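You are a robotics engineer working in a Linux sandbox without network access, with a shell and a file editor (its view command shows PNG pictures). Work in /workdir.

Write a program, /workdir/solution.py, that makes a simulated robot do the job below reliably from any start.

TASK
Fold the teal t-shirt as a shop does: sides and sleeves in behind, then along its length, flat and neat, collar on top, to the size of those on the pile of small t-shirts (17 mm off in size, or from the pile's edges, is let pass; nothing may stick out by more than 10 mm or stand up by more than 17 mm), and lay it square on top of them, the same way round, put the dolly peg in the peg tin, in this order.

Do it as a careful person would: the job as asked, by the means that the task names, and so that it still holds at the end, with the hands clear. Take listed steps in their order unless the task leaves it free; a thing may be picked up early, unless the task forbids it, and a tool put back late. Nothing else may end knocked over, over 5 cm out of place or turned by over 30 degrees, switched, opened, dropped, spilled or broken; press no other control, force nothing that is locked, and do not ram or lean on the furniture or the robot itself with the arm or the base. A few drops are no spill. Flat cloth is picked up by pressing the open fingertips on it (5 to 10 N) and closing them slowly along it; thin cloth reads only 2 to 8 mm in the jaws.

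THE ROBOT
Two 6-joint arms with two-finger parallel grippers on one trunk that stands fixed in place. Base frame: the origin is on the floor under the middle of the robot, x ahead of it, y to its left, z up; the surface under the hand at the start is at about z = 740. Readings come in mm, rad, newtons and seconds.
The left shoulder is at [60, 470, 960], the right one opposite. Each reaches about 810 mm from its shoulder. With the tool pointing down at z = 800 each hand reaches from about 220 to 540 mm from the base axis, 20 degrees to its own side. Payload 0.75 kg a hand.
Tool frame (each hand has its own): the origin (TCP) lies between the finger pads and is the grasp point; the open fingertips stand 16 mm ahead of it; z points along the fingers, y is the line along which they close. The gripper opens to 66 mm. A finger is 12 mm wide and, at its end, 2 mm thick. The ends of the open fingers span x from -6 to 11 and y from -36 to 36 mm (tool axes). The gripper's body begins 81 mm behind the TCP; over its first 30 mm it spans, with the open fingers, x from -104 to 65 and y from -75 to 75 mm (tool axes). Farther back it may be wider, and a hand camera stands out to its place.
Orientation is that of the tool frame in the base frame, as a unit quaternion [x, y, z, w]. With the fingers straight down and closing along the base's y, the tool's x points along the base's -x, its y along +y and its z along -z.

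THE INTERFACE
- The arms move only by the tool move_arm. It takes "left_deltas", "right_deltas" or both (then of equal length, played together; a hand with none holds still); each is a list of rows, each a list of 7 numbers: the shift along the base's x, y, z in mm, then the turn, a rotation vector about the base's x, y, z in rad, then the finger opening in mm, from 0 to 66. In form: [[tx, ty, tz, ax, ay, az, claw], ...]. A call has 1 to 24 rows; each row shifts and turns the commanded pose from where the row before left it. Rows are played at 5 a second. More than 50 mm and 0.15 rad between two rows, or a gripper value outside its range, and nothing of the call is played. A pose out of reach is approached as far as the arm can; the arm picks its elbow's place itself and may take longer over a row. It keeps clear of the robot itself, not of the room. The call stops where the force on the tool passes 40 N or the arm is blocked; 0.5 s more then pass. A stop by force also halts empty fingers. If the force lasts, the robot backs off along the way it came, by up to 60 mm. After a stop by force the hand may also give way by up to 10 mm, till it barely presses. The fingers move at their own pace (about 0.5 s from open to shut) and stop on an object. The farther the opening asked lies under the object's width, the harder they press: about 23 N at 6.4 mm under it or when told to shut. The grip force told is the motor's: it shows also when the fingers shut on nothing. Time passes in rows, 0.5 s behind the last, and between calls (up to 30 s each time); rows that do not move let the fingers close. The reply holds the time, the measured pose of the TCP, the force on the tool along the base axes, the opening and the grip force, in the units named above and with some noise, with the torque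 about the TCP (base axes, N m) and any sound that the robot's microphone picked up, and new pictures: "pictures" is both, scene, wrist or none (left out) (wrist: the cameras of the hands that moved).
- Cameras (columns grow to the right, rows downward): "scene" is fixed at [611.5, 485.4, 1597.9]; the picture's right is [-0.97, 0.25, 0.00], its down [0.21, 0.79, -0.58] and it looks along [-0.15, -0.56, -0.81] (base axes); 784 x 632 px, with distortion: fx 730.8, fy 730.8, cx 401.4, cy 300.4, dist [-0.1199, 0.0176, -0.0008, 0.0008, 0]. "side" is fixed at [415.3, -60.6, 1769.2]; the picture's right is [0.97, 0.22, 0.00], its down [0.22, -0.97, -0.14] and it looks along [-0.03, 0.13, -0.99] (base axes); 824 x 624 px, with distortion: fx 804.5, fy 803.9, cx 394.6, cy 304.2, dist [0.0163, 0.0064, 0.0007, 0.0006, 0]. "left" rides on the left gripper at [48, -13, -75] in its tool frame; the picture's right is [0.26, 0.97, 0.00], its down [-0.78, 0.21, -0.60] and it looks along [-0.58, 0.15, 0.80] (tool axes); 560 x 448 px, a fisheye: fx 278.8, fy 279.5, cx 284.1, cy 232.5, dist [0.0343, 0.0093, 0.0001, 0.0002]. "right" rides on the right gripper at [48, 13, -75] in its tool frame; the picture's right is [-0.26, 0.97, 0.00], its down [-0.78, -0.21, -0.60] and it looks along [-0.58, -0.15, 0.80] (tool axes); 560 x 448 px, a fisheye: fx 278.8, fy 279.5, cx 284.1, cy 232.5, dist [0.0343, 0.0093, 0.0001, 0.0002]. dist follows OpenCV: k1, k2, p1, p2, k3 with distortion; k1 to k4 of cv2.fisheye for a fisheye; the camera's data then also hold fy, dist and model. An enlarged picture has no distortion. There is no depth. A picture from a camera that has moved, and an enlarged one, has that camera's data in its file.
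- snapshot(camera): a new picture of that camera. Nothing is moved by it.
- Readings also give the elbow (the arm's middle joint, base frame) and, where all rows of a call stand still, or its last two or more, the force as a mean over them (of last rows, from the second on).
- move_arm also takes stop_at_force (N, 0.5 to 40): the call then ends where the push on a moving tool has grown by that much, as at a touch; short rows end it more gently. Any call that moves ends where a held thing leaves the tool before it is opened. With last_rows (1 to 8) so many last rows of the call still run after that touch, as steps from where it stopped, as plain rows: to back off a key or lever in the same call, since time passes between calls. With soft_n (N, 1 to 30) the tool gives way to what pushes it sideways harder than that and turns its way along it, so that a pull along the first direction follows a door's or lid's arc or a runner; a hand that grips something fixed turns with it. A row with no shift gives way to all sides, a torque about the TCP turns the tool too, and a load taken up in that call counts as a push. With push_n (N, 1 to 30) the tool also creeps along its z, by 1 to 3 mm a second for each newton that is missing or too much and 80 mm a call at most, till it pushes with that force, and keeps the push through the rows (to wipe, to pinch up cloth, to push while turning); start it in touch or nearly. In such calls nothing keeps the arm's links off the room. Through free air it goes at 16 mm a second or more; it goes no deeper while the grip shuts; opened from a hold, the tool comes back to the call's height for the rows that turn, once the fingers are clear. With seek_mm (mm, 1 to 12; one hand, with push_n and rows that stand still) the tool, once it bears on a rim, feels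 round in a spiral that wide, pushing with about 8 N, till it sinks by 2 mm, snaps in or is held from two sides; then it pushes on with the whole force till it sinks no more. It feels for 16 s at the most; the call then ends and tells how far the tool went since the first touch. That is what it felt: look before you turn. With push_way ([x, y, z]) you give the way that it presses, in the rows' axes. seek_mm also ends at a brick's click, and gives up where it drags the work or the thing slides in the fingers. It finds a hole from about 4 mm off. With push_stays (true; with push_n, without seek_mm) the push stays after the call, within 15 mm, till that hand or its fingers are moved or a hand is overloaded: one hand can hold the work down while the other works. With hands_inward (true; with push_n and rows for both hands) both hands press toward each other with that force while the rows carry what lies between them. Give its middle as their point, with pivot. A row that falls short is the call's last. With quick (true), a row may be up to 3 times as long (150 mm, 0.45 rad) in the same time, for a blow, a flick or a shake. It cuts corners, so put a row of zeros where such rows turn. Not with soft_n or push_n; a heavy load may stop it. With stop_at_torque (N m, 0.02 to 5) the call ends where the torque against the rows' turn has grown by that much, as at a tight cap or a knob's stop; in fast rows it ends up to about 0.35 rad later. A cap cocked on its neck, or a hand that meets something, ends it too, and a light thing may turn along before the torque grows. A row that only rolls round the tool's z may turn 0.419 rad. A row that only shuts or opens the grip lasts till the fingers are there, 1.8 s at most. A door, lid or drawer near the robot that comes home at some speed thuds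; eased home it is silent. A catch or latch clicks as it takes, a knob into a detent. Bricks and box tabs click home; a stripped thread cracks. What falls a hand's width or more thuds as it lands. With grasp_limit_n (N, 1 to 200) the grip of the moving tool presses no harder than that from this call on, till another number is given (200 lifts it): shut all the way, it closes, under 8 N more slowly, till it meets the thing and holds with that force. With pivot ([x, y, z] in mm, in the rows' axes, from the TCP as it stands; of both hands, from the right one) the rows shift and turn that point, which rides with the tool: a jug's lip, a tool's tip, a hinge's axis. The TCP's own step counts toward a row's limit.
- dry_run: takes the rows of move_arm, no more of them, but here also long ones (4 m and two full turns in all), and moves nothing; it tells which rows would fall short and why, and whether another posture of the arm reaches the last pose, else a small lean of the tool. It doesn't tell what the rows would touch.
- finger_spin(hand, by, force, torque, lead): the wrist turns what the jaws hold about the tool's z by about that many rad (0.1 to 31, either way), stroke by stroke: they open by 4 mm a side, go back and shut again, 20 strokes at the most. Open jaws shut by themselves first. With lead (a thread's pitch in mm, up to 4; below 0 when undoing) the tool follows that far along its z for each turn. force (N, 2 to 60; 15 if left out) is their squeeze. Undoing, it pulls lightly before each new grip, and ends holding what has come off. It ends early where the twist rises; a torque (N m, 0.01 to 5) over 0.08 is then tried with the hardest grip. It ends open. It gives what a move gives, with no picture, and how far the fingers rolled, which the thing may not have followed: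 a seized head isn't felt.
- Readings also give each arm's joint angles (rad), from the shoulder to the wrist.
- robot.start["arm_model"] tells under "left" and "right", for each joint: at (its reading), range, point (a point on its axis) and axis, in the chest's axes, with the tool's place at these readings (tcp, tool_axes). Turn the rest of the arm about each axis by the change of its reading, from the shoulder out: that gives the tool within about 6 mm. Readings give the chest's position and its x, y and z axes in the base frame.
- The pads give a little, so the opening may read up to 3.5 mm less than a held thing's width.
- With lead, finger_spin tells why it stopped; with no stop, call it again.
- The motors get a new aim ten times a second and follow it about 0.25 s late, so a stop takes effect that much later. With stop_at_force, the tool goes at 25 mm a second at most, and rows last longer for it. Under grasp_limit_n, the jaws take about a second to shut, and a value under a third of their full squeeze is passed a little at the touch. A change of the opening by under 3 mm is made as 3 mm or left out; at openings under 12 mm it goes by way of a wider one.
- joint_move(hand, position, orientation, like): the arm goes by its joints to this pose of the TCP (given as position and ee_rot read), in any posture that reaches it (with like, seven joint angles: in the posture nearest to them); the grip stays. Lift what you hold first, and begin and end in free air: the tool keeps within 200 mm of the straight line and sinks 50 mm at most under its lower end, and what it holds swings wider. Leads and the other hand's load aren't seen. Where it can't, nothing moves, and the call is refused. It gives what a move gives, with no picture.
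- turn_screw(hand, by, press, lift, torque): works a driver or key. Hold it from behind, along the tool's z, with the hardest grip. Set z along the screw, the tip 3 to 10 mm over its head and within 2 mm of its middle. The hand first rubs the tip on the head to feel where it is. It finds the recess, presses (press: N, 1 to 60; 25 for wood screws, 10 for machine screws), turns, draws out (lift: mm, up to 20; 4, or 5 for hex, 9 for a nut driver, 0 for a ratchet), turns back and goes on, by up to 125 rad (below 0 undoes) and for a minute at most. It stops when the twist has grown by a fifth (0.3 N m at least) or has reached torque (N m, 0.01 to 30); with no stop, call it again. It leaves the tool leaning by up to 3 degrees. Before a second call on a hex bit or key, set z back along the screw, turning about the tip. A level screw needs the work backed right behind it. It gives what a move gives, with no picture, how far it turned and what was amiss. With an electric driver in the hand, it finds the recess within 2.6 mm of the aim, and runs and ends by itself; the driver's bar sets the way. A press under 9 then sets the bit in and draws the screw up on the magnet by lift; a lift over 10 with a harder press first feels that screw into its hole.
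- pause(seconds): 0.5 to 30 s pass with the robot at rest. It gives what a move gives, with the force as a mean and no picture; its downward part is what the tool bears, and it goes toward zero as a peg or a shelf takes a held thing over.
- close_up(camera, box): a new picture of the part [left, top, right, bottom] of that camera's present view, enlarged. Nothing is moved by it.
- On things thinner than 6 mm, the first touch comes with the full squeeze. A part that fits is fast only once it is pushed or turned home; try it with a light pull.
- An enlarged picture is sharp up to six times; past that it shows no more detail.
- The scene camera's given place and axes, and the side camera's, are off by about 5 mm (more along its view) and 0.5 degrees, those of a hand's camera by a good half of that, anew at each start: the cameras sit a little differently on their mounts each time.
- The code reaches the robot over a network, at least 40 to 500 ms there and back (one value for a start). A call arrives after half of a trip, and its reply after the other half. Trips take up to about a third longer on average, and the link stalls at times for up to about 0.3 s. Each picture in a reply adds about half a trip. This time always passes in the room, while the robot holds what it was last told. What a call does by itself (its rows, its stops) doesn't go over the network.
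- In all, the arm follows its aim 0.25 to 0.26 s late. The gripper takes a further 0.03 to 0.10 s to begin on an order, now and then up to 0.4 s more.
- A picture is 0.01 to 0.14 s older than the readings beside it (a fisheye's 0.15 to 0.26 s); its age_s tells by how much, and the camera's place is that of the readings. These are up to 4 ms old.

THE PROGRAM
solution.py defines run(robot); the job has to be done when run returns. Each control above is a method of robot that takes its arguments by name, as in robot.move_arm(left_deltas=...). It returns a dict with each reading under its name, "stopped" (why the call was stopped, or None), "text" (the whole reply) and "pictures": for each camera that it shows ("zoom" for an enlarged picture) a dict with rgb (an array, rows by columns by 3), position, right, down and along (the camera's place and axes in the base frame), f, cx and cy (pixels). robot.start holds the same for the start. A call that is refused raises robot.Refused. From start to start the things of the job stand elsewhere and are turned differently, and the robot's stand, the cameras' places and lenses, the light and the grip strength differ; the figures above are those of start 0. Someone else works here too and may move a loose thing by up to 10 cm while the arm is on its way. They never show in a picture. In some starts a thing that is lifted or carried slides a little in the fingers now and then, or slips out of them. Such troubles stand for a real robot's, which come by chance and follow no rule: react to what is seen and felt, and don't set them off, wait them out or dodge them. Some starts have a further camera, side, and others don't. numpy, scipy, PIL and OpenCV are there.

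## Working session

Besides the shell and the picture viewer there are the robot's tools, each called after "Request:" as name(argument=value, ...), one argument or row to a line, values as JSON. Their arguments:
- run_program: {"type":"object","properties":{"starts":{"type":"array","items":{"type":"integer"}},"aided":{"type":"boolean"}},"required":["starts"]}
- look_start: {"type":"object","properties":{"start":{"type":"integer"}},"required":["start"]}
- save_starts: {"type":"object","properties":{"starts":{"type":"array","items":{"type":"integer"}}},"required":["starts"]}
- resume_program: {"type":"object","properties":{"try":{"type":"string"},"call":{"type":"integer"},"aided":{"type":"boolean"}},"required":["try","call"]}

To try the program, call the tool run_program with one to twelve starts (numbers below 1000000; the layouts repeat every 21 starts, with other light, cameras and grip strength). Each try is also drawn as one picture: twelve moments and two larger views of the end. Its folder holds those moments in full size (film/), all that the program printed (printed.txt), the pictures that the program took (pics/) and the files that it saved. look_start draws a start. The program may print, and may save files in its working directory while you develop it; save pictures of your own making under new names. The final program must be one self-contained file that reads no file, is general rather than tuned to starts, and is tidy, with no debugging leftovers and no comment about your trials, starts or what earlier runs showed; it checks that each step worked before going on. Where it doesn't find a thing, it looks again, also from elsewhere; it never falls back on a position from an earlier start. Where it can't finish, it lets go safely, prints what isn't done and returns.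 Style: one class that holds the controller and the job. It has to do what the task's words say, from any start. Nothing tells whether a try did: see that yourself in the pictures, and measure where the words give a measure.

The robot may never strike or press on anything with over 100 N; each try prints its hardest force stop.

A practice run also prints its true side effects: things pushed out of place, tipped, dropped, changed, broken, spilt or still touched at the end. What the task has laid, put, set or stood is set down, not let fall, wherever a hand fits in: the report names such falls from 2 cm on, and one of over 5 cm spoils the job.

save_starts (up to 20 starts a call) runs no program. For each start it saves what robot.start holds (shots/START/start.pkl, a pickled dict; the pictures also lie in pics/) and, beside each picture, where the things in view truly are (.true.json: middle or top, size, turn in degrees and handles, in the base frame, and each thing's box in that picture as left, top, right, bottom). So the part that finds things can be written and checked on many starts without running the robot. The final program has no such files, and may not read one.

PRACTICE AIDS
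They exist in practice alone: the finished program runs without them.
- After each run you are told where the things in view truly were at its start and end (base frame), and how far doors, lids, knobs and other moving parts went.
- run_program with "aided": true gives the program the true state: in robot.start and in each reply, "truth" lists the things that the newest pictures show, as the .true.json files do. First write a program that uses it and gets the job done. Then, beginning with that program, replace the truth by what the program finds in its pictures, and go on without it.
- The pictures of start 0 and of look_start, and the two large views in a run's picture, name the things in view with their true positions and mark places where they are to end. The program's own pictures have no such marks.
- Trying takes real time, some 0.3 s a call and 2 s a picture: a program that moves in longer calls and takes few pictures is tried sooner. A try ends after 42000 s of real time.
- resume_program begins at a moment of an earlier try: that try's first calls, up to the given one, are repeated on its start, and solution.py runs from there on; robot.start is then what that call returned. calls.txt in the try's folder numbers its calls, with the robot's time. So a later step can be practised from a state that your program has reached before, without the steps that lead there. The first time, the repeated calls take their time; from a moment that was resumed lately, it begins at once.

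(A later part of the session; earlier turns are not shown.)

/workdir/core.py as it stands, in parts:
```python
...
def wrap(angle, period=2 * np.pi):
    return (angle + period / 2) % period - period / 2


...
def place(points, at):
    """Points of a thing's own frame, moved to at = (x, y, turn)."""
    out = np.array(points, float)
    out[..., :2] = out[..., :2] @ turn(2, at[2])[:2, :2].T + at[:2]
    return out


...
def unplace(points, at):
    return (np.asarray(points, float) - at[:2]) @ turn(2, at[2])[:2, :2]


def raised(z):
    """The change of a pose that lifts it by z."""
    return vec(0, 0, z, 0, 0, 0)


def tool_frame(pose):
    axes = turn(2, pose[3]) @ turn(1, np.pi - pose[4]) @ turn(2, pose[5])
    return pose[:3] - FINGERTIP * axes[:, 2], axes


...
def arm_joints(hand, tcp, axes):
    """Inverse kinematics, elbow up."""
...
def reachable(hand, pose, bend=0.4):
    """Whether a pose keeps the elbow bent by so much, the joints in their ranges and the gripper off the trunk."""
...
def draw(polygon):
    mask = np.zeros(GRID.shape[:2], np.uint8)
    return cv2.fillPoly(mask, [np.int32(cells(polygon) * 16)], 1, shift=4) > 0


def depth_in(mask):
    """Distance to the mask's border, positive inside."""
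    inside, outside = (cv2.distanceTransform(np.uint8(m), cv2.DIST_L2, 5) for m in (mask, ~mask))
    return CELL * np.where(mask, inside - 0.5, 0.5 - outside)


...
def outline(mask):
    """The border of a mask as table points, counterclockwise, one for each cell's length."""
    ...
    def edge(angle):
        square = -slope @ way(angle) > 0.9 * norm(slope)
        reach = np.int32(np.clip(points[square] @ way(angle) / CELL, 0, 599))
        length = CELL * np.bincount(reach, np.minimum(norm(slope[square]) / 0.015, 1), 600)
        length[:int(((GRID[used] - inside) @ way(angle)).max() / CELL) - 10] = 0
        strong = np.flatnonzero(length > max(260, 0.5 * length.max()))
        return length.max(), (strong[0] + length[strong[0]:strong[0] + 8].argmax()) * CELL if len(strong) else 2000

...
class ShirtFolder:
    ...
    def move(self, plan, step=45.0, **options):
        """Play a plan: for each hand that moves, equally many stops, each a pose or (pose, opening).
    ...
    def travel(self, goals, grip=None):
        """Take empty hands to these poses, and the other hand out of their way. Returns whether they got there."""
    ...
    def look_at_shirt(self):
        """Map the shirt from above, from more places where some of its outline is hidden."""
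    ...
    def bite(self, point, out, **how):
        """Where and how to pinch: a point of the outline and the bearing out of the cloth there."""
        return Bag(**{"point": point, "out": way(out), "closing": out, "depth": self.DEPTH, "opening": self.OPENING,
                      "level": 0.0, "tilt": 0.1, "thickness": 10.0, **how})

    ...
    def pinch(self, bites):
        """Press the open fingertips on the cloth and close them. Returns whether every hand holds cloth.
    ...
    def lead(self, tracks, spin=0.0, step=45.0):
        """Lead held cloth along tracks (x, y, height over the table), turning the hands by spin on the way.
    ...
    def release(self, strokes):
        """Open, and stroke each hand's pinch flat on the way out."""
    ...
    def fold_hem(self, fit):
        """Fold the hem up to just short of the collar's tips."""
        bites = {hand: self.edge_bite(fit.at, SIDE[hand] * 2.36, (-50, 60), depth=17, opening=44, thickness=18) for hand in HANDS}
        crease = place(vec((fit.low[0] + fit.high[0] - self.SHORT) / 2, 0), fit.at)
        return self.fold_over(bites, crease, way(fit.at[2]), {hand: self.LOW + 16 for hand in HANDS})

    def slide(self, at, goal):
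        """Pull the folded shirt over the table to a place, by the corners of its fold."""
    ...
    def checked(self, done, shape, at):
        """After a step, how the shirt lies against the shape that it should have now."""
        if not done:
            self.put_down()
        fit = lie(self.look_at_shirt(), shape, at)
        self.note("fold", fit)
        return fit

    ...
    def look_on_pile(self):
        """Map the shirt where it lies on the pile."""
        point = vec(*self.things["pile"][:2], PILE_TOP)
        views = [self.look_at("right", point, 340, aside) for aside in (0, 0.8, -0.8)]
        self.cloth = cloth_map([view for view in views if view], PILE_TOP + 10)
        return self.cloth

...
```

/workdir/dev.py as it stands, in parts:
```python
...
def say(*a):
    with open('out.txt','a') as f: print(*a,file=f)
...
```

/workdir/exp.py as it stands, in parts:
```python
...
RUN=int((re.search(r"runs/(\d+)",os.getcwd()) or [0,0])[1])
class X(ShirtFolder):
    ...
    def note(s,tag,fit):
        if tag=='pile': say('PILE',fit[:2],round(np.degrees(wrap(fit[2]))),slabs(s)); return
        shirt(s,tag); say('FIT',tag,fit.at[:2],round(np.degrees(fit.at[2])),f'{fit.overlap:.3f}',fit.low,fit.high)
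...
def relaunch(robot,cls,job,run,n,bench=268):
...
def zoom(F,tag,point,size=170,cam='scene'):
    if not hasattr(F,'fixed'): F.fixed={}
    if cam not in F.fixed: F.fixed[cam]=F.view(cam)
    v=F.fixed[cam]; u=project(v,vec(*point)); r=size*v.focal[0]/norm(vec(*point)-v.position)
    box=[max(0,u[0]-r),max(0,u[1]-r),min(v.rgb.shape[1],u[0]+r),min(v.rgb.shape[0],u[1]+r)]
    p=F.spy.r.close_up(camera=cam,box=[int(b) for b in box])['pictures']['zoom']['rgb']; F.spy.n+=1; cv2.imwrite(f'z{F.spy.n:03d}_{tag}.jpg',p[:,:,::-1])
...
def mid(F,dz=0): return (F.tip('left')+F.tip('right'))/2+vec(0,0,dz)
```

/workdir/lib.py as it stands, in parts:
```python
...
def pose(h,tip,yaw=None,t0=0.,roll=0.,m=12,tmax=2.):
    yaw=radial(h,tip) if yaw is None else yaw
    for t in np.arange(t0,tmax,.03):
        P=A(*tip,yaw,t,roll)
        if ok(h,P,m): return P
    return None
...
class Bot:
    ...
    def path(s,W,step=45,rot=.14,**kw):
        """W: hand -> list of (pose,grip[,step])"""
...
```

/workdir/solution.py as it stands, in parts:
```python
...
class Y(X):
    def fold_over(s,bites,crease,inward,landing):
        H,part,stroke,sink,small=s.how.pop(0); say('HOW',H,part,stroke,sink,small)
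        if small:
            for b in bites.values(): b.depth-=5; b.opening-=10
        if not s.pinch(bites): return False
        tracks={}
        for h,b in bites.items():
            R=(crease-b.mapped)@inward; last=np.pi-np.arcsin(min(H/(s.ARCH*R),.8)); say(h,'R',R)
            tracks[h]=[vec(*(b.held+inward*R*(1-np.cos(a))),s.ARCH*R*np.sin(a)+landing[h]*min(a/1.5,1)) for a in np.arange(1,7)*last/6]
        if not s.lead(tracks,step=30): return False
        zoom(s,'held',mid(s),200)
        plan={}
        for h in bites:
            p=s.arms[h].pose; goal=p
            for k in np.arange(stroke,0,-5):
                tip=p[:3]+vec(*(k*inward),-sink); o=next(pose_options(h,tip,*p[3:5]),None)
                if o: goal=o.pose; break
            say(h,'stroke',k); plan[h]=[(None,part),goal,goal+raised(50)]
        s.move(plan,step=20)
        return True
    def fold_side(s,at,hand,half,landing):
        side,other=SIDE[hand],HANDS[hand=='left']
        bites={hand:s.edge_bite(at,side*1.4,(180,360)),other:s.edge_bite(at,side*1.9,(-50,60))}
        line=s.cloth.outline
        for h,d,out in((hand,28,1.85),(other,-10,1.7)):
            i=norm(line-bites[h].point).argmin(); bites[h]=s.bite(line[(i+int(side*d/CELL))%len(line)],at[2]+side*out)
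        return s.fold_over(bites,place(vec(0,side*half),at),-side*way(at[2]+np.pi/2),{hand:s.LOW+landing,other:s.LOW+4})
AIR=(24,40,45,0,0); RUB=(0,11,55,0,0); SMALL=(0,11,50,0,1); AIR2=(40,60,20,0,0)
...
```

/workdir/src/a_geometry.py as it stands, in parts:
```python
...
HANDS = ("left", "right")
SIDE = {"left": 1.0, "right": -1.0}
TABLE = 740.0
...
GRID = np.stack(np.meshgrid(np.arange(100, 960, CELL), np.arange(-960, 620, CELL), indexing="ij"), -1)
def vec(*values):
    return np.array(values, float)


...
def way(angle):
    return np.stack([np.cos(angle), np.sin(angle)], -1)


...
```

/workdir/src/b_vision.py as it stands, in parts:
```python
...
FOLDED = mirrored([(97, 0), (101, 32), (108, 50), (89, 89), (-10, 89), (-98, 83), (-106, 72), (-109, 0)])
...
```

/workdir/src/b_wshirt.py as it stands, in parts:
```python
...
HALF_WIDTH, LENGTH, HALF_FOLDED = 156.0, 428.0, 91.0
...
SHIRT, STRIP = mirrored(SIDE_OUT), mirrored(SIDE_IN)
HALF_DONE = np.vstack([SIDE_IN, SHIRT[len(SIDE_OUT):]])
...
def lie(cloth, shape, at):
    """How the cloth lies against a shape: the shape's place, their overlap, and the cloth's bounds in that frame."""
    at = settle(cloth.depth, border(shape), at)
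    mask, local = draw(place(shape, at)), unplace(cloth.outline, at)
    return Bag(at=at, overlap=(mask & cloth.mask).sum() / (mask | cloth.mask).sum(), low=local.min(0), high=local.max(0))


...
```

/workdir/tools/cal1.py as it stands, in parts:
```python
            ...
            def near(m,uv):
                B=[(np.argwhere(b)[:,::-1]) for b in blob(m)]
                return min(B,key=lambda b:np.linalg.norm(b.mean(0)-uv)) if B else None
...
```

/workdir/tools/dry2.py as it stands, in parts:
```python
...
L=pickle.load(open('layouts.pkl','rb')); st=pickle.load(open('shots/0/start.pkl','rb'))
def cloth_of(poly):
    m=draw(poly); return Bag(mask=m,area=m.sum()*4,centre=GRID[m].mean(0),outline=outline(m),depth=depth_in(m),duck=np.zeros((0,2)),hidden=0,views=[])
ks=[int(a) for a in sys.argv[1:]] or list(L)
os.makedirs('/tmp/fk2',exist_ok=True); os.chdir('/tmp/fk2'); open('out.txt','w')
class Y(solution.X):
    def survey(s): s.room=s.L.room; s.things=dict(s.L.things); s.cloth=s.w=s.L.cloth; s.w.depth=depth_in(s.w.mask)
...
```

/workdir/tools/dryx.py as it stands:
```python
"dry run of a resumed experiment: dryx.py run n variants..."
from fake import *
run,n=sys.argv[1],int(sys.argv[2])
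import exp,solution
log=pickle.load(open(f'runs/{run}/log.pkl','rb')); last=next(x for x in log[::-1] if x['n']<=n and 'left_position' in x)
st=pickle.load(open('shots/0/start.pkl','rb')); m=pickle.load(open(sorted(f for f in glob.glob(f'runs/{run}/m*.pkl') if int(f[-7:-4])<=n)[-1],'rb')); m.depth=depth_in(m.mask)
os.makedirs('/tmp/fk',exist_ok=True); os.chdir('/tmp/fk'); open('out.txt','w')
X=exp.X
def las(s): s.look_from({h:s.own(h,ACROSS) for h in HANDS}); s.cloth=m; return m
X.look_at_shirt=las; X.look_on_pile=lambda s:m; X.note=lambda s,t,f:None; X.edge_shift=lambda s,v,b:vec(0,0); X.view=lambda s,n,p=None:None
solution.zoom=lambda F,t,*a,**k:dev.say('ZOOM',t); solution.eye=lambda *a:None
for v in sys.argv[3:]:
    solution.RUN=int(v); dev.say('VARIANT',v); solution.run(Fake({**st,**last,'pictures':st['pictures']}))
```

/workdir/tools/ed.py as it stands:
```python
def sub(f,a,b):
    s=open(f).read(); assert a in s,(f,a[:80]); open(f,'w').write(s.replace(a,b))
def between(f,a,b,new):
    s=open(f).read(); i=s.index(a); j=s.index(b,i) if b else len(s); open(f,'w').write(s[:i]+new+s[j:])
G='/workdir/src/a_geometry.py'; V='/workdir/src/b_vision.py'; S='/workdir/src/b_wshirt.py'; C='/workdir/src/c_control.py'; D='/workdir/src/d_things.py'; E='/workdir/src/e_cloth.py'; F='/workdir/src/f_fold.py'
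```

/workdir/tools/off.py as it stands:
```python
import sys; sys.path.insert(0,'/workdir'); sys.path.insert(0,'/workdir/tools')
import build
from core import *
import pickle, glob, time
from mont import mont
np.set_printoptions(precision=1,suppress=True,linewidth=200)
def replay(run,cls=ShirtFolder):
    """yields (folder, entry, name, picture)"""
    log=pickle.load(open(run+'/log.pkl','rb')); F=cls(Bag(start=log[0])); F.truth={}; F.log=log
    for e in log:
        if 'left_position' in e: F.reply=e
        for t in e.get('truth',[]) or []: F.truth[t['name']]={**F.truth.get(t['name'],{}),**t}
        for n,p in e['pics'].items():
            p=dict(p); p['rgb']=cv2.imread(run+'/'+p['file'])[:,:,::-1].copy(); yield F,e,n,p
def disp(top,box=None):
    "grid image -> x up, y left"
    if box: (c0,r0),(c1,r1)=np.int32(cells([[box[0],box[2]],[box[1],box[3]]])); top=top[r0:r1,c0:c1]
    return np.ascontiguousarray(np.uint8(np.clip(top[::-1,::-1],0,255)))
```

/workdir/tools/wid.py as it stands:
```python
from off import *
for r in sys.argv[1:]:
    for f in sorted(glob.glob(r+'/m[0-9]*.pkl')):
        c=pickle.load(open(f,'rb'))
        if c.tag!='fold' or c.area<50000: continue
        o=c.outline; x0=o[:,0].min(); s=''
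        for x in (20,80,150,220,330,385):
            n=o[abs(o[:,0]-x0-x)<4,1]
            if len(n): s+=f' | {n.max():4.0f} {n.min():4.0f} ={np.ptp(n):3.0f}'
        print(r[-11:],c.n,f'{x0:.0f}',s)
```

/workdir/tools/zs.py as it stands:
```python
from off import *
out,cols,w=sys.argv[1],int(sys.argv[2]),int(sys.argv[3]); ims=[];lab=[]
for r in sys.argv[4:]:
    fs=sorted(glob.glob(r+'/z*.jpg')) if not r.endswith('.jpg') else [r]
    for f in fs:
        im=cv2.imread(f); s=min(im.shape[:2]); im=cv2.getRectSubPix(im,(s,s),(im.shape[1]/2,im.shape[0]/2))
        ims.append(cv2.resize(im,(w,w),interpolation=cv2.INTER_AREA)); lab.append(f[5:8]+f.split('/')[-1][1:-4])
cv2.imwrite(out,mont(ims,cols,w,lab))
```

```bash
cd /workdir && python - <<'E'
import sys; sys.path.insert(0,'tools')
from ed import *
f='solution.py'
between(f,"AIR=(24",None,'''AIR=(24,40,30,0,0); RUB=(0,11,42,0,0)
def foldend(F,fit,pile,rest):
    local=unplace(F.cloth.outline,fit.at); near=local[abs(local[:,0]-fit.low[0]-25)<6,1]; edge={'left':near.max(),'right':near.min()}
    bites={h:F.bite(place(vec(fit.low[0]+2,edge[h]-SIDE[h]*F.IN),fit.at),fit.at[2]+np.pi,depth=15,opening=44,thickness=22,tilt=.6) for h in HANDS}
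    F.pinch(bites)
    held={h:unplace(b.held,fit.at) for h,b in bites.items()}; drop=fit.high[0]-np.mean([p[0] for p in held.values()])
    F.lead({h:[place(vec(x+f,y,z),fit.at) for f,z in((0,35),(.45*drop,.8*drop),(.3*drop,drop+30))] for h,(x,y) in held.items()},step=35)
    tracks={h:[place(vec(x+f,-y,rest+z),pile) for f,z in((drop+10,drop+30),(drop+10,drop-5),(30,36),(0,14))] for h,(x,y) in held.items()}
    F.lead({h:t[:1] for h,t in tracks.items()},0,35); zoom(F,'over',mid(F,-100)); zoom(F,'over',mid(F,-100),cam='side')
    F.lead({h:t[1:] for h,t in tracks.items()},step=22)
    F.release({h:vec(0,0) for h in HANDS})
def job(F):
    F.how=[[RUB,RUB,AIR],[AIR,AIR,AIR]][RUN%2]; F.IN=(25,14)[RUN%2]
    fit=F.checked(True,SHIRT,vec(278,0,0)); at=fit.at
    for hand,shape,landing in(('left',HALF_DONE,6),('right',STRIP,14)):
        fit=F.checked(F.fold_side(at,hand,HALF_FOLDED+(17,12)[RUN%2],landing),shape,at); at=fit.at
    zoom(F,hand,vec(470,0,750),230)
    fit=F.checked(F.fold_hem(fit),FOLDED,vec(*place(vec(fit.high[0]-110,0),at),at[2]))
    zoom(F,'hem',vec(580,0,750),150)
    pile=vec(400,0,np.pi); foldend(F,fit,pile,0); fit=F.checked(True,FOLDED,pile); zoom(F,'end',vec(400,0,750),150)
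def run(robot): relaunch(robot,Y,job,'015_start22',142)
''')
sub(f,"        zoom(s,'held',mid(s),200)\n","")
E
python tools/dryx.py 015_start22 142 22 23 | tail -5; grep "JOINT\|Error" /tmp/fk/out.txt | cut -c1-170 | tr '\n' ';'
```

```text
                    ^^^^^^
AttributeError: 'types.SimpleNamespace' object has no attribute 'held'

JOINT right [561.9 104.8 913. ] [ 0.8 -0.3  0.7  1.9  0.2 -2. ] [ 0.8 -0.3  0.6  0.9  0.2 -1. ]
JOINT right [586.4  29.2 779. ] [ 0.7 -0.2  0.8  1.9  0.2 -1.9] [ 0.7 -0.2  0.7  0.9  0.2 -1. ]
AttributeError: 'types.SimpleNamespace' object has no attribute 'held';JOINT right [561.9 104.8 913. ] [ 0.8 -0.3  0.7  1.9  0.2 -2. ] [ 0.8 -0.3  0.6  0.9  0.2 -1. ];JOINT right [586.4  29.2 779. ] [ 0.7 -0.2  0.8  1.9  0.2 -1.9] [ 0.7 -0.2  0.7  0.9  0.2 -1. ];
```

Request:
resume_program(
  try="015_start22",
  call=142,
  aided=true,
)

```text
start 22: the program ran to its end; ended at 391 s after 70 calls; force stops 0; side effects: none; picture: runs/022_start22/film.png
truly, at the start (base frame, mm): teal t-shirt middle [397.0, -360.0, 766.0], its own corners (two of the hem, then the upper outer ends) [[414.0, -366.0, 741.0], [379.0, -309.0, 741.0], [357.0, -274.0, 745.0], [464.0, -432.0, 741.0]], the middle of its top edge [394.0, -245.0, 741.0], 24% lying open; dolly peg middle [321.0, -199.0, 747.0], turned -173.0 degrees; peg tin top [542.0, -46.0, 744.0], turned -109.0 degrees; peg tin middle [542.0, -46.0, 765.0], turned -109.0 degrees; folded orange t-shirt middle [374.0, -682.0, 792.0], turned -95.0 degrees; folded grey t-shirt middle [385.0, -688.0, 771.0], turned -94.0 degrees; folded yellow t-shirt middle [379.0, -684.0, 750.0], turned -96.0 degrees
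truly, at the end (base frame, mm): teal t-shirt middle [414.0, 2.0, 753.0], its own corners (two of the hem, then the upper outer ends) [[344.0, -98.0, 744.0], [340.0, 109.0, 746.0], [359.0, -42.0, 762.0], [395.0, -21.0, 745.0]], the middle of its top edge [292.0, 13.0, 743.0], 31% lying open; dolly peg middle [718.0, -417.0, 747.0], turned -104.0 degrees; peg tin top [802.0, -258.0, 744.0], turned -90.0 degrees
```

Request:
resume_program(
  try="015_start22",
  call=142,
  aided=true,
)

```text
start 22: the program ran to its end; ended at 394 s after 71 calls; force stops 0; side effects: none; picture: runs/023_start22/film.png
truly, at the start (base frame, mm): teal t-shirt middle [397.0, -360.0, 766.0], its own corners (two of the hem, then the upper outer ends) [[414.0, -366.0, 741.0], [379.0, -309.0, 741.0], [357.0, -274.0, 745.0], [464.0, -432.0, 741.0]], the middle of its top edge [394.0, -245.0, 741.0], 24% lying open; dolly peg middle [321.0, -199.0, 747.0], turned -173.0 degrees; peg tin top [542.0, -46.0, 744.0], turned -109.0 degrees; peg tin middle [542.0, -46.0, 765.0], turned -109.0 degrees; folded orange t-shirt middle [374.0, -682.0, 792.0], turned -95.0 degrees; folded grey t-shirt middle [385.0, -688.0, 771.0], turned -94.0 degrees; folded yellow t-shirt middle [379.0, -684.0, 750.0], turned -96.0 degrees
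truly, at the end (base frame, mm): teal t-shirt middle [413.0, -6.0, 753.0], its own corners (two of the hem, then the upper outer ends) [[327.0, -87.0, 744.0], [338.0, 86.0, 749.0], [359.0, -45.0, 751.0], [408.0, 0.0, 745.0]], the middle of its top edge [299.0, -35.0, 742.0], 30% lying open; dolly peg middle [718.0, -417.0, 747.0], turned -104.0 degrees; peg tin top [802.0, -258.0, 744.0], turned -90.0 degrees
```

```bash
cd /workdir; for r in 022 023; do grep "==\|FIT\|!!\|rror\|foldend" runs/${r}_start22/out.txt | tail -n +3 | cut -c1-170; done; python tools/wid.py runs/02[23]_start22; rm -f a.png; python tools/zs.py a.png 5 380 runs/022_start22 runs/023_start22
```

```text
==  fold n=159 area=102524 hid=0.00 duck=0 [[263.0, -133.0, 742.0], [293.0, 43.0, 770.0], [584.0, -80.0, 755.0], [573.0, -201.0, 741.0]] [686.0, -20.0, 742.0] 0.7 776.0
FIT fold [270.6   3.2] -3 0.923 [  -1.5 -214.5] [420.8  91.8]
==  fold n=173 area=76480 hid=0.00 duck=0 [[269.0, -53.0, 749.0], [284.0, 41.0, 770.0], [581.0, -86.0, 752.0], [562.0, -47.0, 765.0]] [681.0, -23.0, 742.0] 0.53 776.0
FIT fold [260.5 -10.8] -3 0.949 [ -0.6 -95.5] [425.8  97.1]
==  fold n=191 area=37416 hid=0.00 duck=0 [[671.0, -93.0, 751.0], [663.0, 35.0, 753.0], [578.0, -87.0, 751.0], [560.0, -41.0, 763.0]] [677.0, -23.0, 742.0] 0.28 788.0
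FIT fold [579.8 -27.6] -2 0.894 [-105.9  -97.6] [103.9 100.9]
#197 foldend/pinch t=367.7 real=10 l:[489.  41. 758.] t0.6 e=[ 6. -5. 14.] Fz=14 g=43.8 r:[486. -88. 750.] t0.6 e=[ 5.  5. 13.] Fz=15 g=43.4
#198 foldend/pinch t=369.2 real=20 l:[492.  40. 759.] t0.6 e=[ 9. -6. 15.] Fz=14 g=6.6 r:[489. -87. 749.] t0.6 e=[ 8.  6. 13.] Fz=12 g=6.3
#199 foldend/lead t=372.5 real=37 l:[557.  38. 961.] t0.8 e=[ 0. -1. -1.] Fz=-6 g=6.3 r:[556. -91. 953.] t0.7 e=[ 2. -1. -2.] Fz=-6 g=5.9
#200 foldend/lead t=374.8 real=18 l:[288.  67. 962.] t0.6 e=[1. 1. 0.] Fz=-0 g=6.3 r:[286. -67. 955.] t0.6 e=[ 1. -3.  0.] Fz=-0 g=5.9
#204 foldend/lead t=378.7 real=32 l:[480.  65. 765.] t0.6 e=[-1. -1.  3.] Fz=6 g=6.3 r:[478. -63. 757.] t0.6 e=[-1.  1.  3.] Fz=6 g=5.9
#205 foldend/release t=380.6 real=17 l:[482.  67. 813.] t0.6 e=[2. 1. 1.] Fz=-5 g=26.2 r:[481. -64. 805.] t0.6 e=[ 2. -1.  1.] Fz=-5 g=25.9
==  fold n=211 area=39612 hid=0.00 duck=1540 [[344.0, -98.0, 744.0], [340.0, 109.0, 746.0], [359.0, -42.0, 762.0], [395.0, -21.0, 745.0]] [292.0, 13.0, 743.0] 0.31 777.0
FIT fold [402.2   6.8] 183 0.828 [-111.8 -123.7] [112.3 112.4]
==  fold n=159 area=109700 hid=0.00 duck=0 [[265.0, -134.0, 742.0], [293.0, 59.0, 766.0], [594.0, -45.0, 760.0], [575.0, -202.0, 741.0]] [686.0, -17.0, 742.0] 0.75 779.0
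FIT fold [271.4   7.3] -2 0.937 [  -0.7 -225. ] [421.2 101.8]
==  fold n=174 area=73904 hid=0.00 duck=0 [[268.0, -51.0, 750.0], [287.0, 23.0, 760.0], [582.0, -33.0, 758.0], [552.0, 3.0, 768.0]] [681.0, -17.0, 742.0] 0.52 776.0
FIT fold [258.8  -6.6] 1 0.941 [ -1.6 -91.9] [427.4  95.4]
==  fold n=192 area=35956 hid=0.00 duck=0 [[685.0, -56.0, 743.0], [643.0, 34.0, 750.0], [575.0, -31.0, 756.0], [550.0, 10.0, 764.0]] [674.0, -16.0, 742.0] 0.26 787.0
FIT fold [579.6  -1.7] 1 0.881 [-101.9  -90.3] [103.5 102.4]
#198 foldend/pinch t=367.5 real=10 l:[489.  75. 755.] t0.6 e=[ 3. -4. 11.] Fz=11 g=43.4 r:[495. -76. 747.] t0.6 e=[ 6.  3. 11.] Fz=13 g=43.4
#199 foldend/pinch t=373.1 real=67 l:[490.  74. 753.] t0.6 e=[ 4. -5.  9.] Fz=9 g=6.6 r:[499. -77. 747.] t0.6 e=[ 9.  2. 10.] Fz=12 g=5.9
#200 foldend/lead t=376.2 real=30 l:[553.  76. 955.] t0.8 e=[-2.  0. -1.] Fz=-0 g=6.6 r:[562. -76. 949.] t0.8 e=[ 1. -0. -0.] Fz=-6 g=5.9
#201 foldend/lead t=378.4 real=21 l:[288.  78. 955.] t0.6 e=[-1.  1. -1.] Fz=-1 g=6.6 r:[282. -77. 948.] t0.6 e=[-2. -3. -1.] Fz=-1 g=5.9
#205 foldend/lead t=382.4 real=36 l:[475.  79. 761.] t0.6 e=[-3.  1. -1.] Fz=5 g=7.0 r:[472. -72. 756.] t0.6 e=[-1.  1.  1.] Fz=5 g=5.9
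#206 foldend/release t=384.2 real=17 l:[479.  80. 815.] t0.6 e=[1. 2. 3.] Fz=-4 g=25.9 r:[475. -74. 806.] t0.6 e=[ 3. -1.  2.] Fz=-5 g=26.2
==  fold n=212 area=40856 hid=0.00 duck=1647 [[327.0, -87.0, 744.0], [338.0, 86.0, 749.0], [359.0, -45.0, 751.0], [408.0, 0.0, 745.0]] [299.0, -35.0, 742.0] 0.3 780.0
FIT fold [400.5  -5.1] 187 0.863 [-110.2 -125.4] [113.6 102.3]
022_start22 147 270  |  140 -156 =296 |  148 -161 =309 |  146 -170 =316 |  144 -172 =316 |  222 -228 =449 |  142 -167 =309
022_start22 159 264  |   62 -146 =208 |   80 -150 =230 |   86 -158 =244 |   82 -160 =242 |   70 -220 =290 |   64 -155 =219
022_start22 173 256  |   62  -97 =159 |   74 -106 =180 |   78 -112 =190 |   74 -112 =186 |   64 -122 =186 |   60 -124 =184
023_start22 147 270  |  140 -156 =296 |  148 -161 =309 |  146 -170 =316 |  144 -172 =316 |  222 -228 =449 |  142 -167 =309
023_start22 159 266  |   88 -146 =234 |   96 -150 =247 |  104 -158 =262 |   98 -160 =258 |   87 -220 =307 |   84 -153 =237
023_start22 174 258  |   71  -96 =167 |   82  -98 =180 |   90  -94 =184 |   86  -94 =180 |   80  -92 =172 |   82  -90 =172
```

View /workdir/a.png

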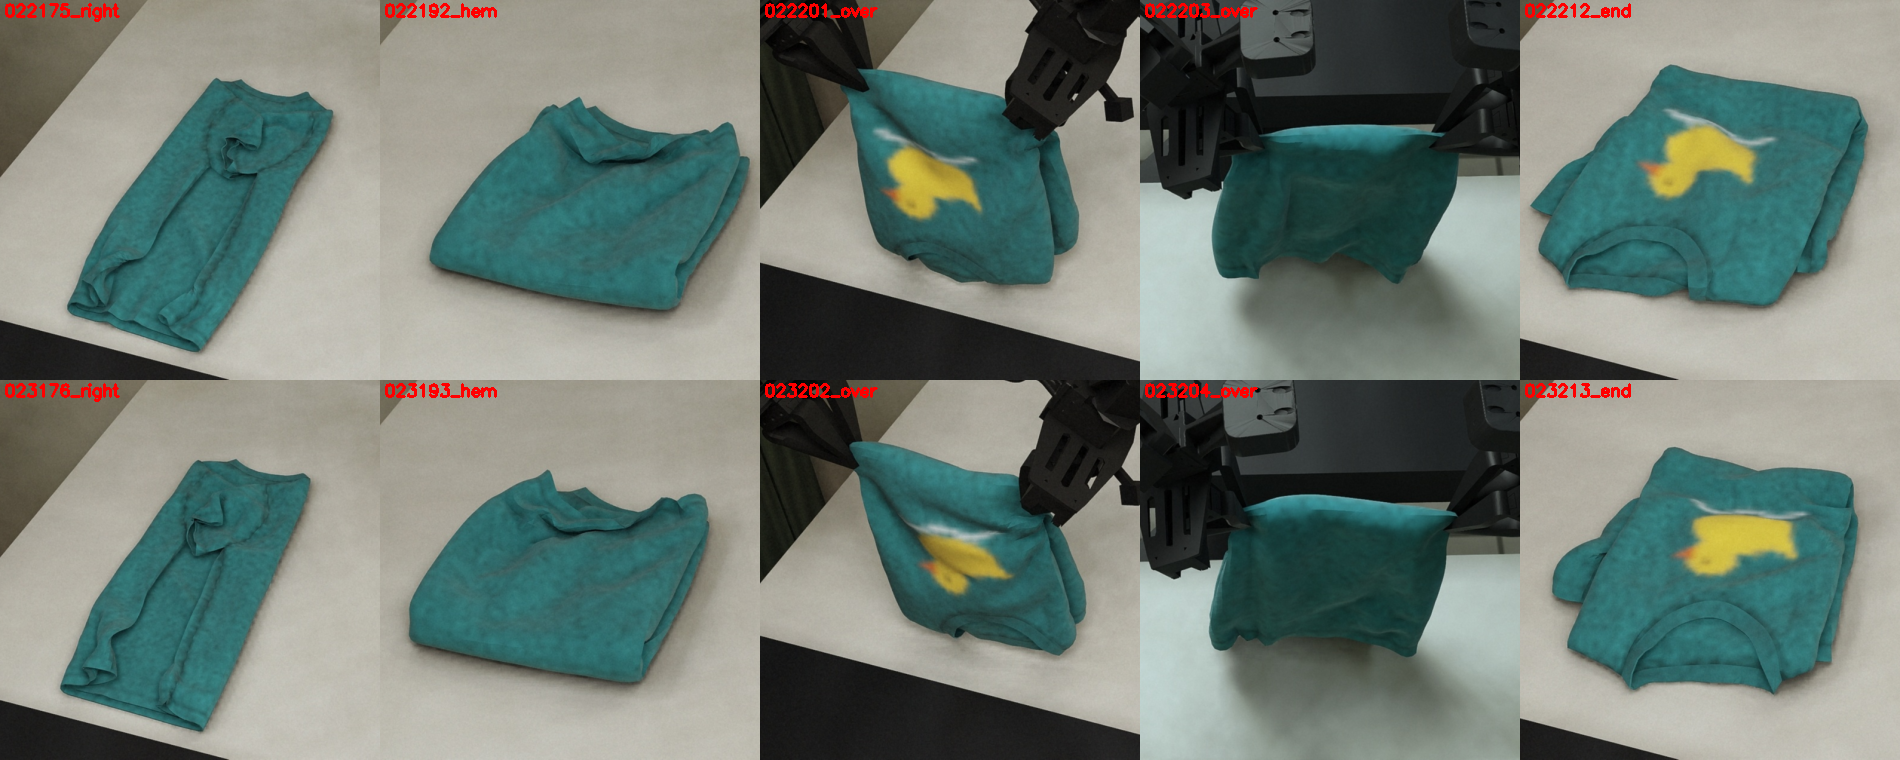

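```bash
cd /workdir && cp solution.py /tmp/exp_folds.py && cat > solution.py <<'E'
import sys; sys.path.insert(0,'/workdir')
from exp import *
def clamp_pose(point,heading,tilt,roll,opening):
    up=vec(*(np.cos(tilt)*way(heading)),np.sin(tilt))
    return vec(*(point+up*opening/2),heading,tilt,roll)
def clamp(F,fit,pile,under,T):
    x=fit.high[0]-56; O=58; local=unplace(F.cloth.outline,fit.at); near=local[abs(local[:,0]-x)<10]
    edge={'left':near[:,1].max(),'right':near[:,1].min()}; say('edge',edge)
    def P(h,inn,z,o): s=SIDE[h]; return clamp_pose(place(vec(x,edge[h]-s*inn,F.arms[h].floor+z),fit.at),fit.at[2]-s*(np.pi/2-.15),T,s*(1.6-2*np.pi),o)
    say([(h,reachable(h,P(h,i,0,O)),arm_joints(h,*tool_frame(P(h,i,0,O))).round(2).tolist()) for h in HANDS for i in(-20,under)])
    F.travel({h:P(h,-20,25,O) for h in HANDS},O)
    F.move({h:[P(h,-20,-3,O)] for h in HANDS},step=15)
    F.move({h:[P(h,under,-4,O)] for h in HANDS},step=8); zoom(F,'under',mid(F))
    F.move({h:[(P(h,under,-2,o+4),o) for o in(44,30,16,0)] for h in HANDS},step=15); F.move({h:[None] for h in HANDS}); zoom(F,'shut',mid(F))
    y={h:edge[h]-SIDE[h]*under for h in HANDS}; drop=x-fit.low[0]; rest=62; m=(edge['left']+edge['right'])/2
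    def A(h,f,z,skew,t,r): s=SIDE[h]; return vec(*place(vec(x+f,y[h],TABLE+z),fit.at),fit.at[2]-s*(np.pi/2-skew),t,s*(r-2*np.pi))
    def B(h,f,z,skew,t,r): s=SIDE[h]; return vec(*place(vec(x+f,m-y[h],TABLE+rest+z),pile),wrap(pile[2]-np.pi)-s*(np.pi/2-skew),t,s*(r-2*np.pi))
    F.move({h:[A(h,0,45,.15,1.25,1.75),A(h,-.3*drop,.7*drop,.1,1.45,2.5),A(h,-.5*drop,drop+rest+35,0,1.5,np.pi)] for h in HANDS},step=30); zoom(F,'hang',mid(F,-80))
    F.move({h:[B(h,-drop-10,drop+35,0,1.5,np.pi)] for h in HANDS},step=35)
    F.move({h:[B(h,-drop-10,drop-5,0,1.5,np.pi),B(h,-.45*drop,.55*drop,0,1.45,3.8),B(h,-15,32,-.1,1.35,4.5),B(h,0,14,-.15,1.3,4.71)] for h in HANDS},step=22); zoom(F,'laid',vec(*pile[:2],810))
    out={h:F.arms[h].pose+vec(*(-50*way(F.arms[h].pose[3])),6,0,0,0) for h in HANDS}
    F.move({h:[(None,22),out[h],out[h]+raised(80)] for h in HANDS},step=12)
def job(F):
    pile=F.things['pile']=vec(364.8,-192.9,np.radians(-178))
    fit=F.checked(True,FOLDED,vec(438,67,-.1)); goal=vec(410,140,0); F.STROKE=0
    fit=F.checked(F.slide(fit.at,goal),FOLDED,goal)
    clamp(F,fit,pile,*((26,1.0),(34,.88))[RUN%2])
    F.note('onpile',lie(F.look_on_pile(),FOLDED,pile)); zoom(F,'end',vec(*pile[:2],810))
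def run(robot): relaunch(robot,X,job,'015_start22',249)
E
sed -i 's/^def las(s).*/def las(s): s.look_from({h:s.own(h,ACROSS) for h in HANDS}); s.cloth=getattr(s,"fake",m); return s.cloth/' tools/dryx.py
python - <<'E'
import sys; sys.path.insert(0,'tools')
from ed import *
sub('tools/dryx.py',"solution.zoom=","""def cloth_of(poly):
    k=draw(poly); return Bag(mask=k,area=k.sum()*4,centre=GRID[k].mean(0),outline=outline(k),depth=depth_in(k),duck=np.zeros((0,2)),hidden=0,views=[])
def chk(s,d,shape,at): s.fake=cloth_of(place(shape,at)); return lie(s.look_at_shirt(),shape,at)
X.checked=chk; X.learn=lambda s,h:None
solution.zoom=""")
E
python tools/dryx.py 015_start22 249 24 25 | tail -5; grep "JOINT\|Error\|True\|False" /tmp/fk/out.txt | cut -c1-400
```

```text
JOINT right [467.1  95.6 795.4] [ 0.8 -0.3  0.8  1.1  0.5 -3. ] [ 0.8 -0.3  0.8  1.2  0.5 -3.1]
JOINT right [470.9  90.4 795.8] [ 0.8 -0.3  0.8  1.2  0.5 -3.1] [ 0.8 -0.3  0.8  1.2  0.5 -3.1]
JOINT right [470.6  85.9 790. ] [ 0.8 -0.3  0.8  1.2  0.5 -3.1] [ 0.8 -0.3  0.9  1.2  0.5  3.1]
JOINT right [470.1  80.9 783.2] [ 0.8 -0.3  0.9  1.2  0.5  3.1] [ 0.8 -0.3  0.9  1.3  0.5  3.1]
JOINT right [470.1  80.9 783.2] [ 0.8 -0.3  0.9  1.3  0.5  3.1] [ 0.8 -0.3  0.9  1.3  0.5  3.1]
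[('left', np.True_, [-0.15, -0.68, 1.75, -1.52, 0.94, -2.15]), ('left', np.True_, [-0.26, -0.66, 1.71, -1.6, 0.88, -2.18]), ('right', np.True_, [0.73, -0.41, 1.13, 1.62, 0.56, 2.64]), ('right', np.True_, [0.8, -0.31, 0.92, 1.46, 0.52, 2.87])]
[('left', np.True_, [-0.19, -0.72, 1.74, -1.41, 0.83, -2.28]), ('left', np.True_, [-0.32, -0.7, 1.68, -1.48, 0.76, -2.34]), ('right', False, [0.75, -0.41, 1.06, 1.28, 0.52, 2.98]), ('right', False, [0.82, -0.28, 0.77, 1.03, 0.53, -2.97])]
JOINT right [463.   43.4 885.2] [ 0.7 -0.6  1.2  1.3  0.6  3. ] [ 0.8 -0.6  1.1  1.1  0.6 -3. ]
JOINT right [464.2  39.1 859.9] [ 0.8 -0.6  1.1  1.1  0.6 -3. ] [ 0.7 -0.6  1.1  1.3  0.6  3. ]
JOINT right [463.6  98.4 776.3] [ 0.8 -0.3  0.9  1.5  0.5  2.8] [ 0.8 -0.3  0.8  1.1  0.5 -3. ]
JOINT right [467.1  95.6 795.4] [ 0.8 -0.3  0.8  1.1  0.5 -3. ] [ 0.8 -0.3  0.8  1.2  0.5 -3.1]
JOINT right [470.9  90.4 795.8] [ 0.8 -0.3  0.8  1.2  0.5 -3.1] [ 0.8 -0.3  0.8  1.2  0.5 -3.1]
JOINT right [470.6  85.9 790. ] [ 0.8 -0.3  0.8  1.2  0.5 -3.1] [ 0.8 -0.3  0.9  1.2  0.5  3.1]
JOINT right [470.1  80.9 783.2] [ 0.8 -0.3  0.9  1.2  0.5  3.1] [ 0.8 -0.3  0.9  1.3  0.5  3.1]
JOINT right [470.1  80.9 783.2] [ 0.8 -0.3  0.9  1.3  0.5  3.1] [ 0.8 -0.3  0.9  1.3  0.5  3.1]
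```

```bash
cd /workdir && ls && wc -l src/*.py exp.py dev.py solution.py tools/*.py && cat solution.py
```

```text
__pycache__
a.png
b.png
build.py
cam.py
core.py
dev.py
exp.py
layouts.pkl
lib.py
pics
piles.pkl
runs
shots
solution.py
src
src_old13
start0
t12.py
t13.py
t14.py
t15.py
t16.py
t17.py
tools
view
   208 src/a_geometry.py
   217 src/b_vision.py
   134 src/b_wshirt.py
   214 src/c_control.py
   247 src/d_things.py
   278 src/e_cloth.py
   174 src/f_fold.py
    32 exp.py
    46 dev.py
    29 solution.py
    33 tools/cal1.py
    37 tools/cal2.py
    36 tools/cal3.py
    10 tools/crop.py
    42 tools/dry.py
    42 tools/dry2.py
    17 tools/dryx.py
     5 tools/ed.py
    26 tools/fake.py
    20 tools/fmask.py
    16 tools/fric.py
    22 tools/fric2.py
    33 tools/fric3.py
    21 tools/lookopt.py
    14 tools/maps.py
    15 tools/mont.py
    18 tools/off.py
    14 tools/seq.py
    15 tools/t1.py
    35 tools/t10.py
    28 tools/t11.py
    20 tools/t2.py
    14 tools/t3.py
     8 tools/t4.py
    14 tools/t5.py
    27 tools/t6.py
    23 tools/t7.py
    11 tools/t8.py
    16 tools/t9.py
    10 tools/wid.py
     8 tools/zs.py
  2229 total
import sys; sys.path.insert(0,'/workdir')
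from exp import *
def clamp_pose(point,heading,tilt,roll,opening):
    up=vec(*(np.cos(tilt)*way(heading)),np.sin(tilt))
    return vec(*(point+up*opening/2),heading,tilt,roll)
def clamp(F,fit,pile,under,T):
    x=fit.high[0]-56; O=58; local=unplace(F.cloth.outline,fit.at); near=local[abs(local[:,0]-x)<10]
    edge={'left':near[:,1].max(),'right':near[:,1].min()}; say('edge',edge)
    def P(h,inn,z,o): s=SIDE[h]; return clamp_pose(place(vec(x,edge[h]-s*inn,F.arms[h].floor+z),fit.at),fit.at[2]-s*(np.pi/2-.15),T,s*(1.6-2*np.pi),o)
    say([(h,reachable(h,P(h,i,0,O)),arm_joints(h,*tool_frame(P(h,i,0,O))).round(2).tolist()) for h in HANDS for i in(-20,under)])
    F.travel({h:P(h,-20,25,O) for h in HANDS},O)
    F.move({h:[P(h,-20,-3,O)] for h in HANDS},step=15)
    F.move({h:[P(h,under,-4,O)] for h in HANDS},step=8); zoom(F,'under',mid(F))
    F.move({h:[(P(h,under,-2,o+4),o) for o in(44,30,16,0)] for h in HANDS},step=15); F.move({h:[None] for h in HANDS}); zoom(F,'shut',mid(F))
    y={h:edge[h]-SIDE[h]*under for h in HANDS}; drop=x-fit.low[0]; rest=62; m=(edge['left']+edge['right'])/2
    def A(h,f,z,skew,t,r): s=SIDE[h]; return vec(*place(vec(x+f,y[h],TABLE+z),fit.at),fit.at[2]-s*(np.pi/2-skew),t,s*(r-2*np.pi))
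    def B(h,f,z,skew,t,r): s=SIDE[h]; return vec(*place(vec(x+f,m-y[h],TABLE+rest+z),pile),wrap(pile[2]-np.pi)-s*(np.pi/2-skew),t,s*(r-2*np.pi))
    F.move({h:[A(h,0,45,.15,1.25,1.75),A(h,-.3*drop,.7*drop,.1,1.45,2.5),A(h,-.5*drop,drop+rest+35,0,1.5,np.pi)] for h in HANDS},step=30); zoom(F,'hang',mid(F,-80))
    F.move({h:[B(h,-drop-10,drop+35,0,1.5,np.pi)] for h in HANDS},step=35)
    F.move({h:[B(h,-drop-10,drop-5,0,1.5,np.pi),B(h,-.45*drop,.55*drop,0,1.45,3.8),B(h,-15,32,-.1,1.35,4.5),B(h,0,14,-.15,1.3,4.71)] for h in HANDS},step=22); zoom(F,'laid',vec(*pile[:2],810))
    out={h:F.arms[h].pose+vec(*(-50*way(F.arms[h].pose[3])),6,0,0,0) for h in HANDS}
    F.move({h:[(None,22),out[h],out[h]+raised(80)] for h in HANDS},step=12)
def job(F):
    pile=F.things['pile']=vec(364.8,-192.9,np.radians(-178))
    fit=F.checked(True,FOLDED,vec(438,67,-.1)); goal=vec(410,140,0); F.STROKE=0
    fit=F.checked(F.slide(fit.at,goal),FOLDED,goal)
    clamp(F,fit,pile,*((26,1.0),(34,.88))[RUN%2])
    F.note('onpile',lie(F.look_on_pile(),FOLDED,pile)); zoom(F,'end',vec(*pile[:2],810))
def run(robot): relaunch(robot,X,job,'015_start22',249)
```

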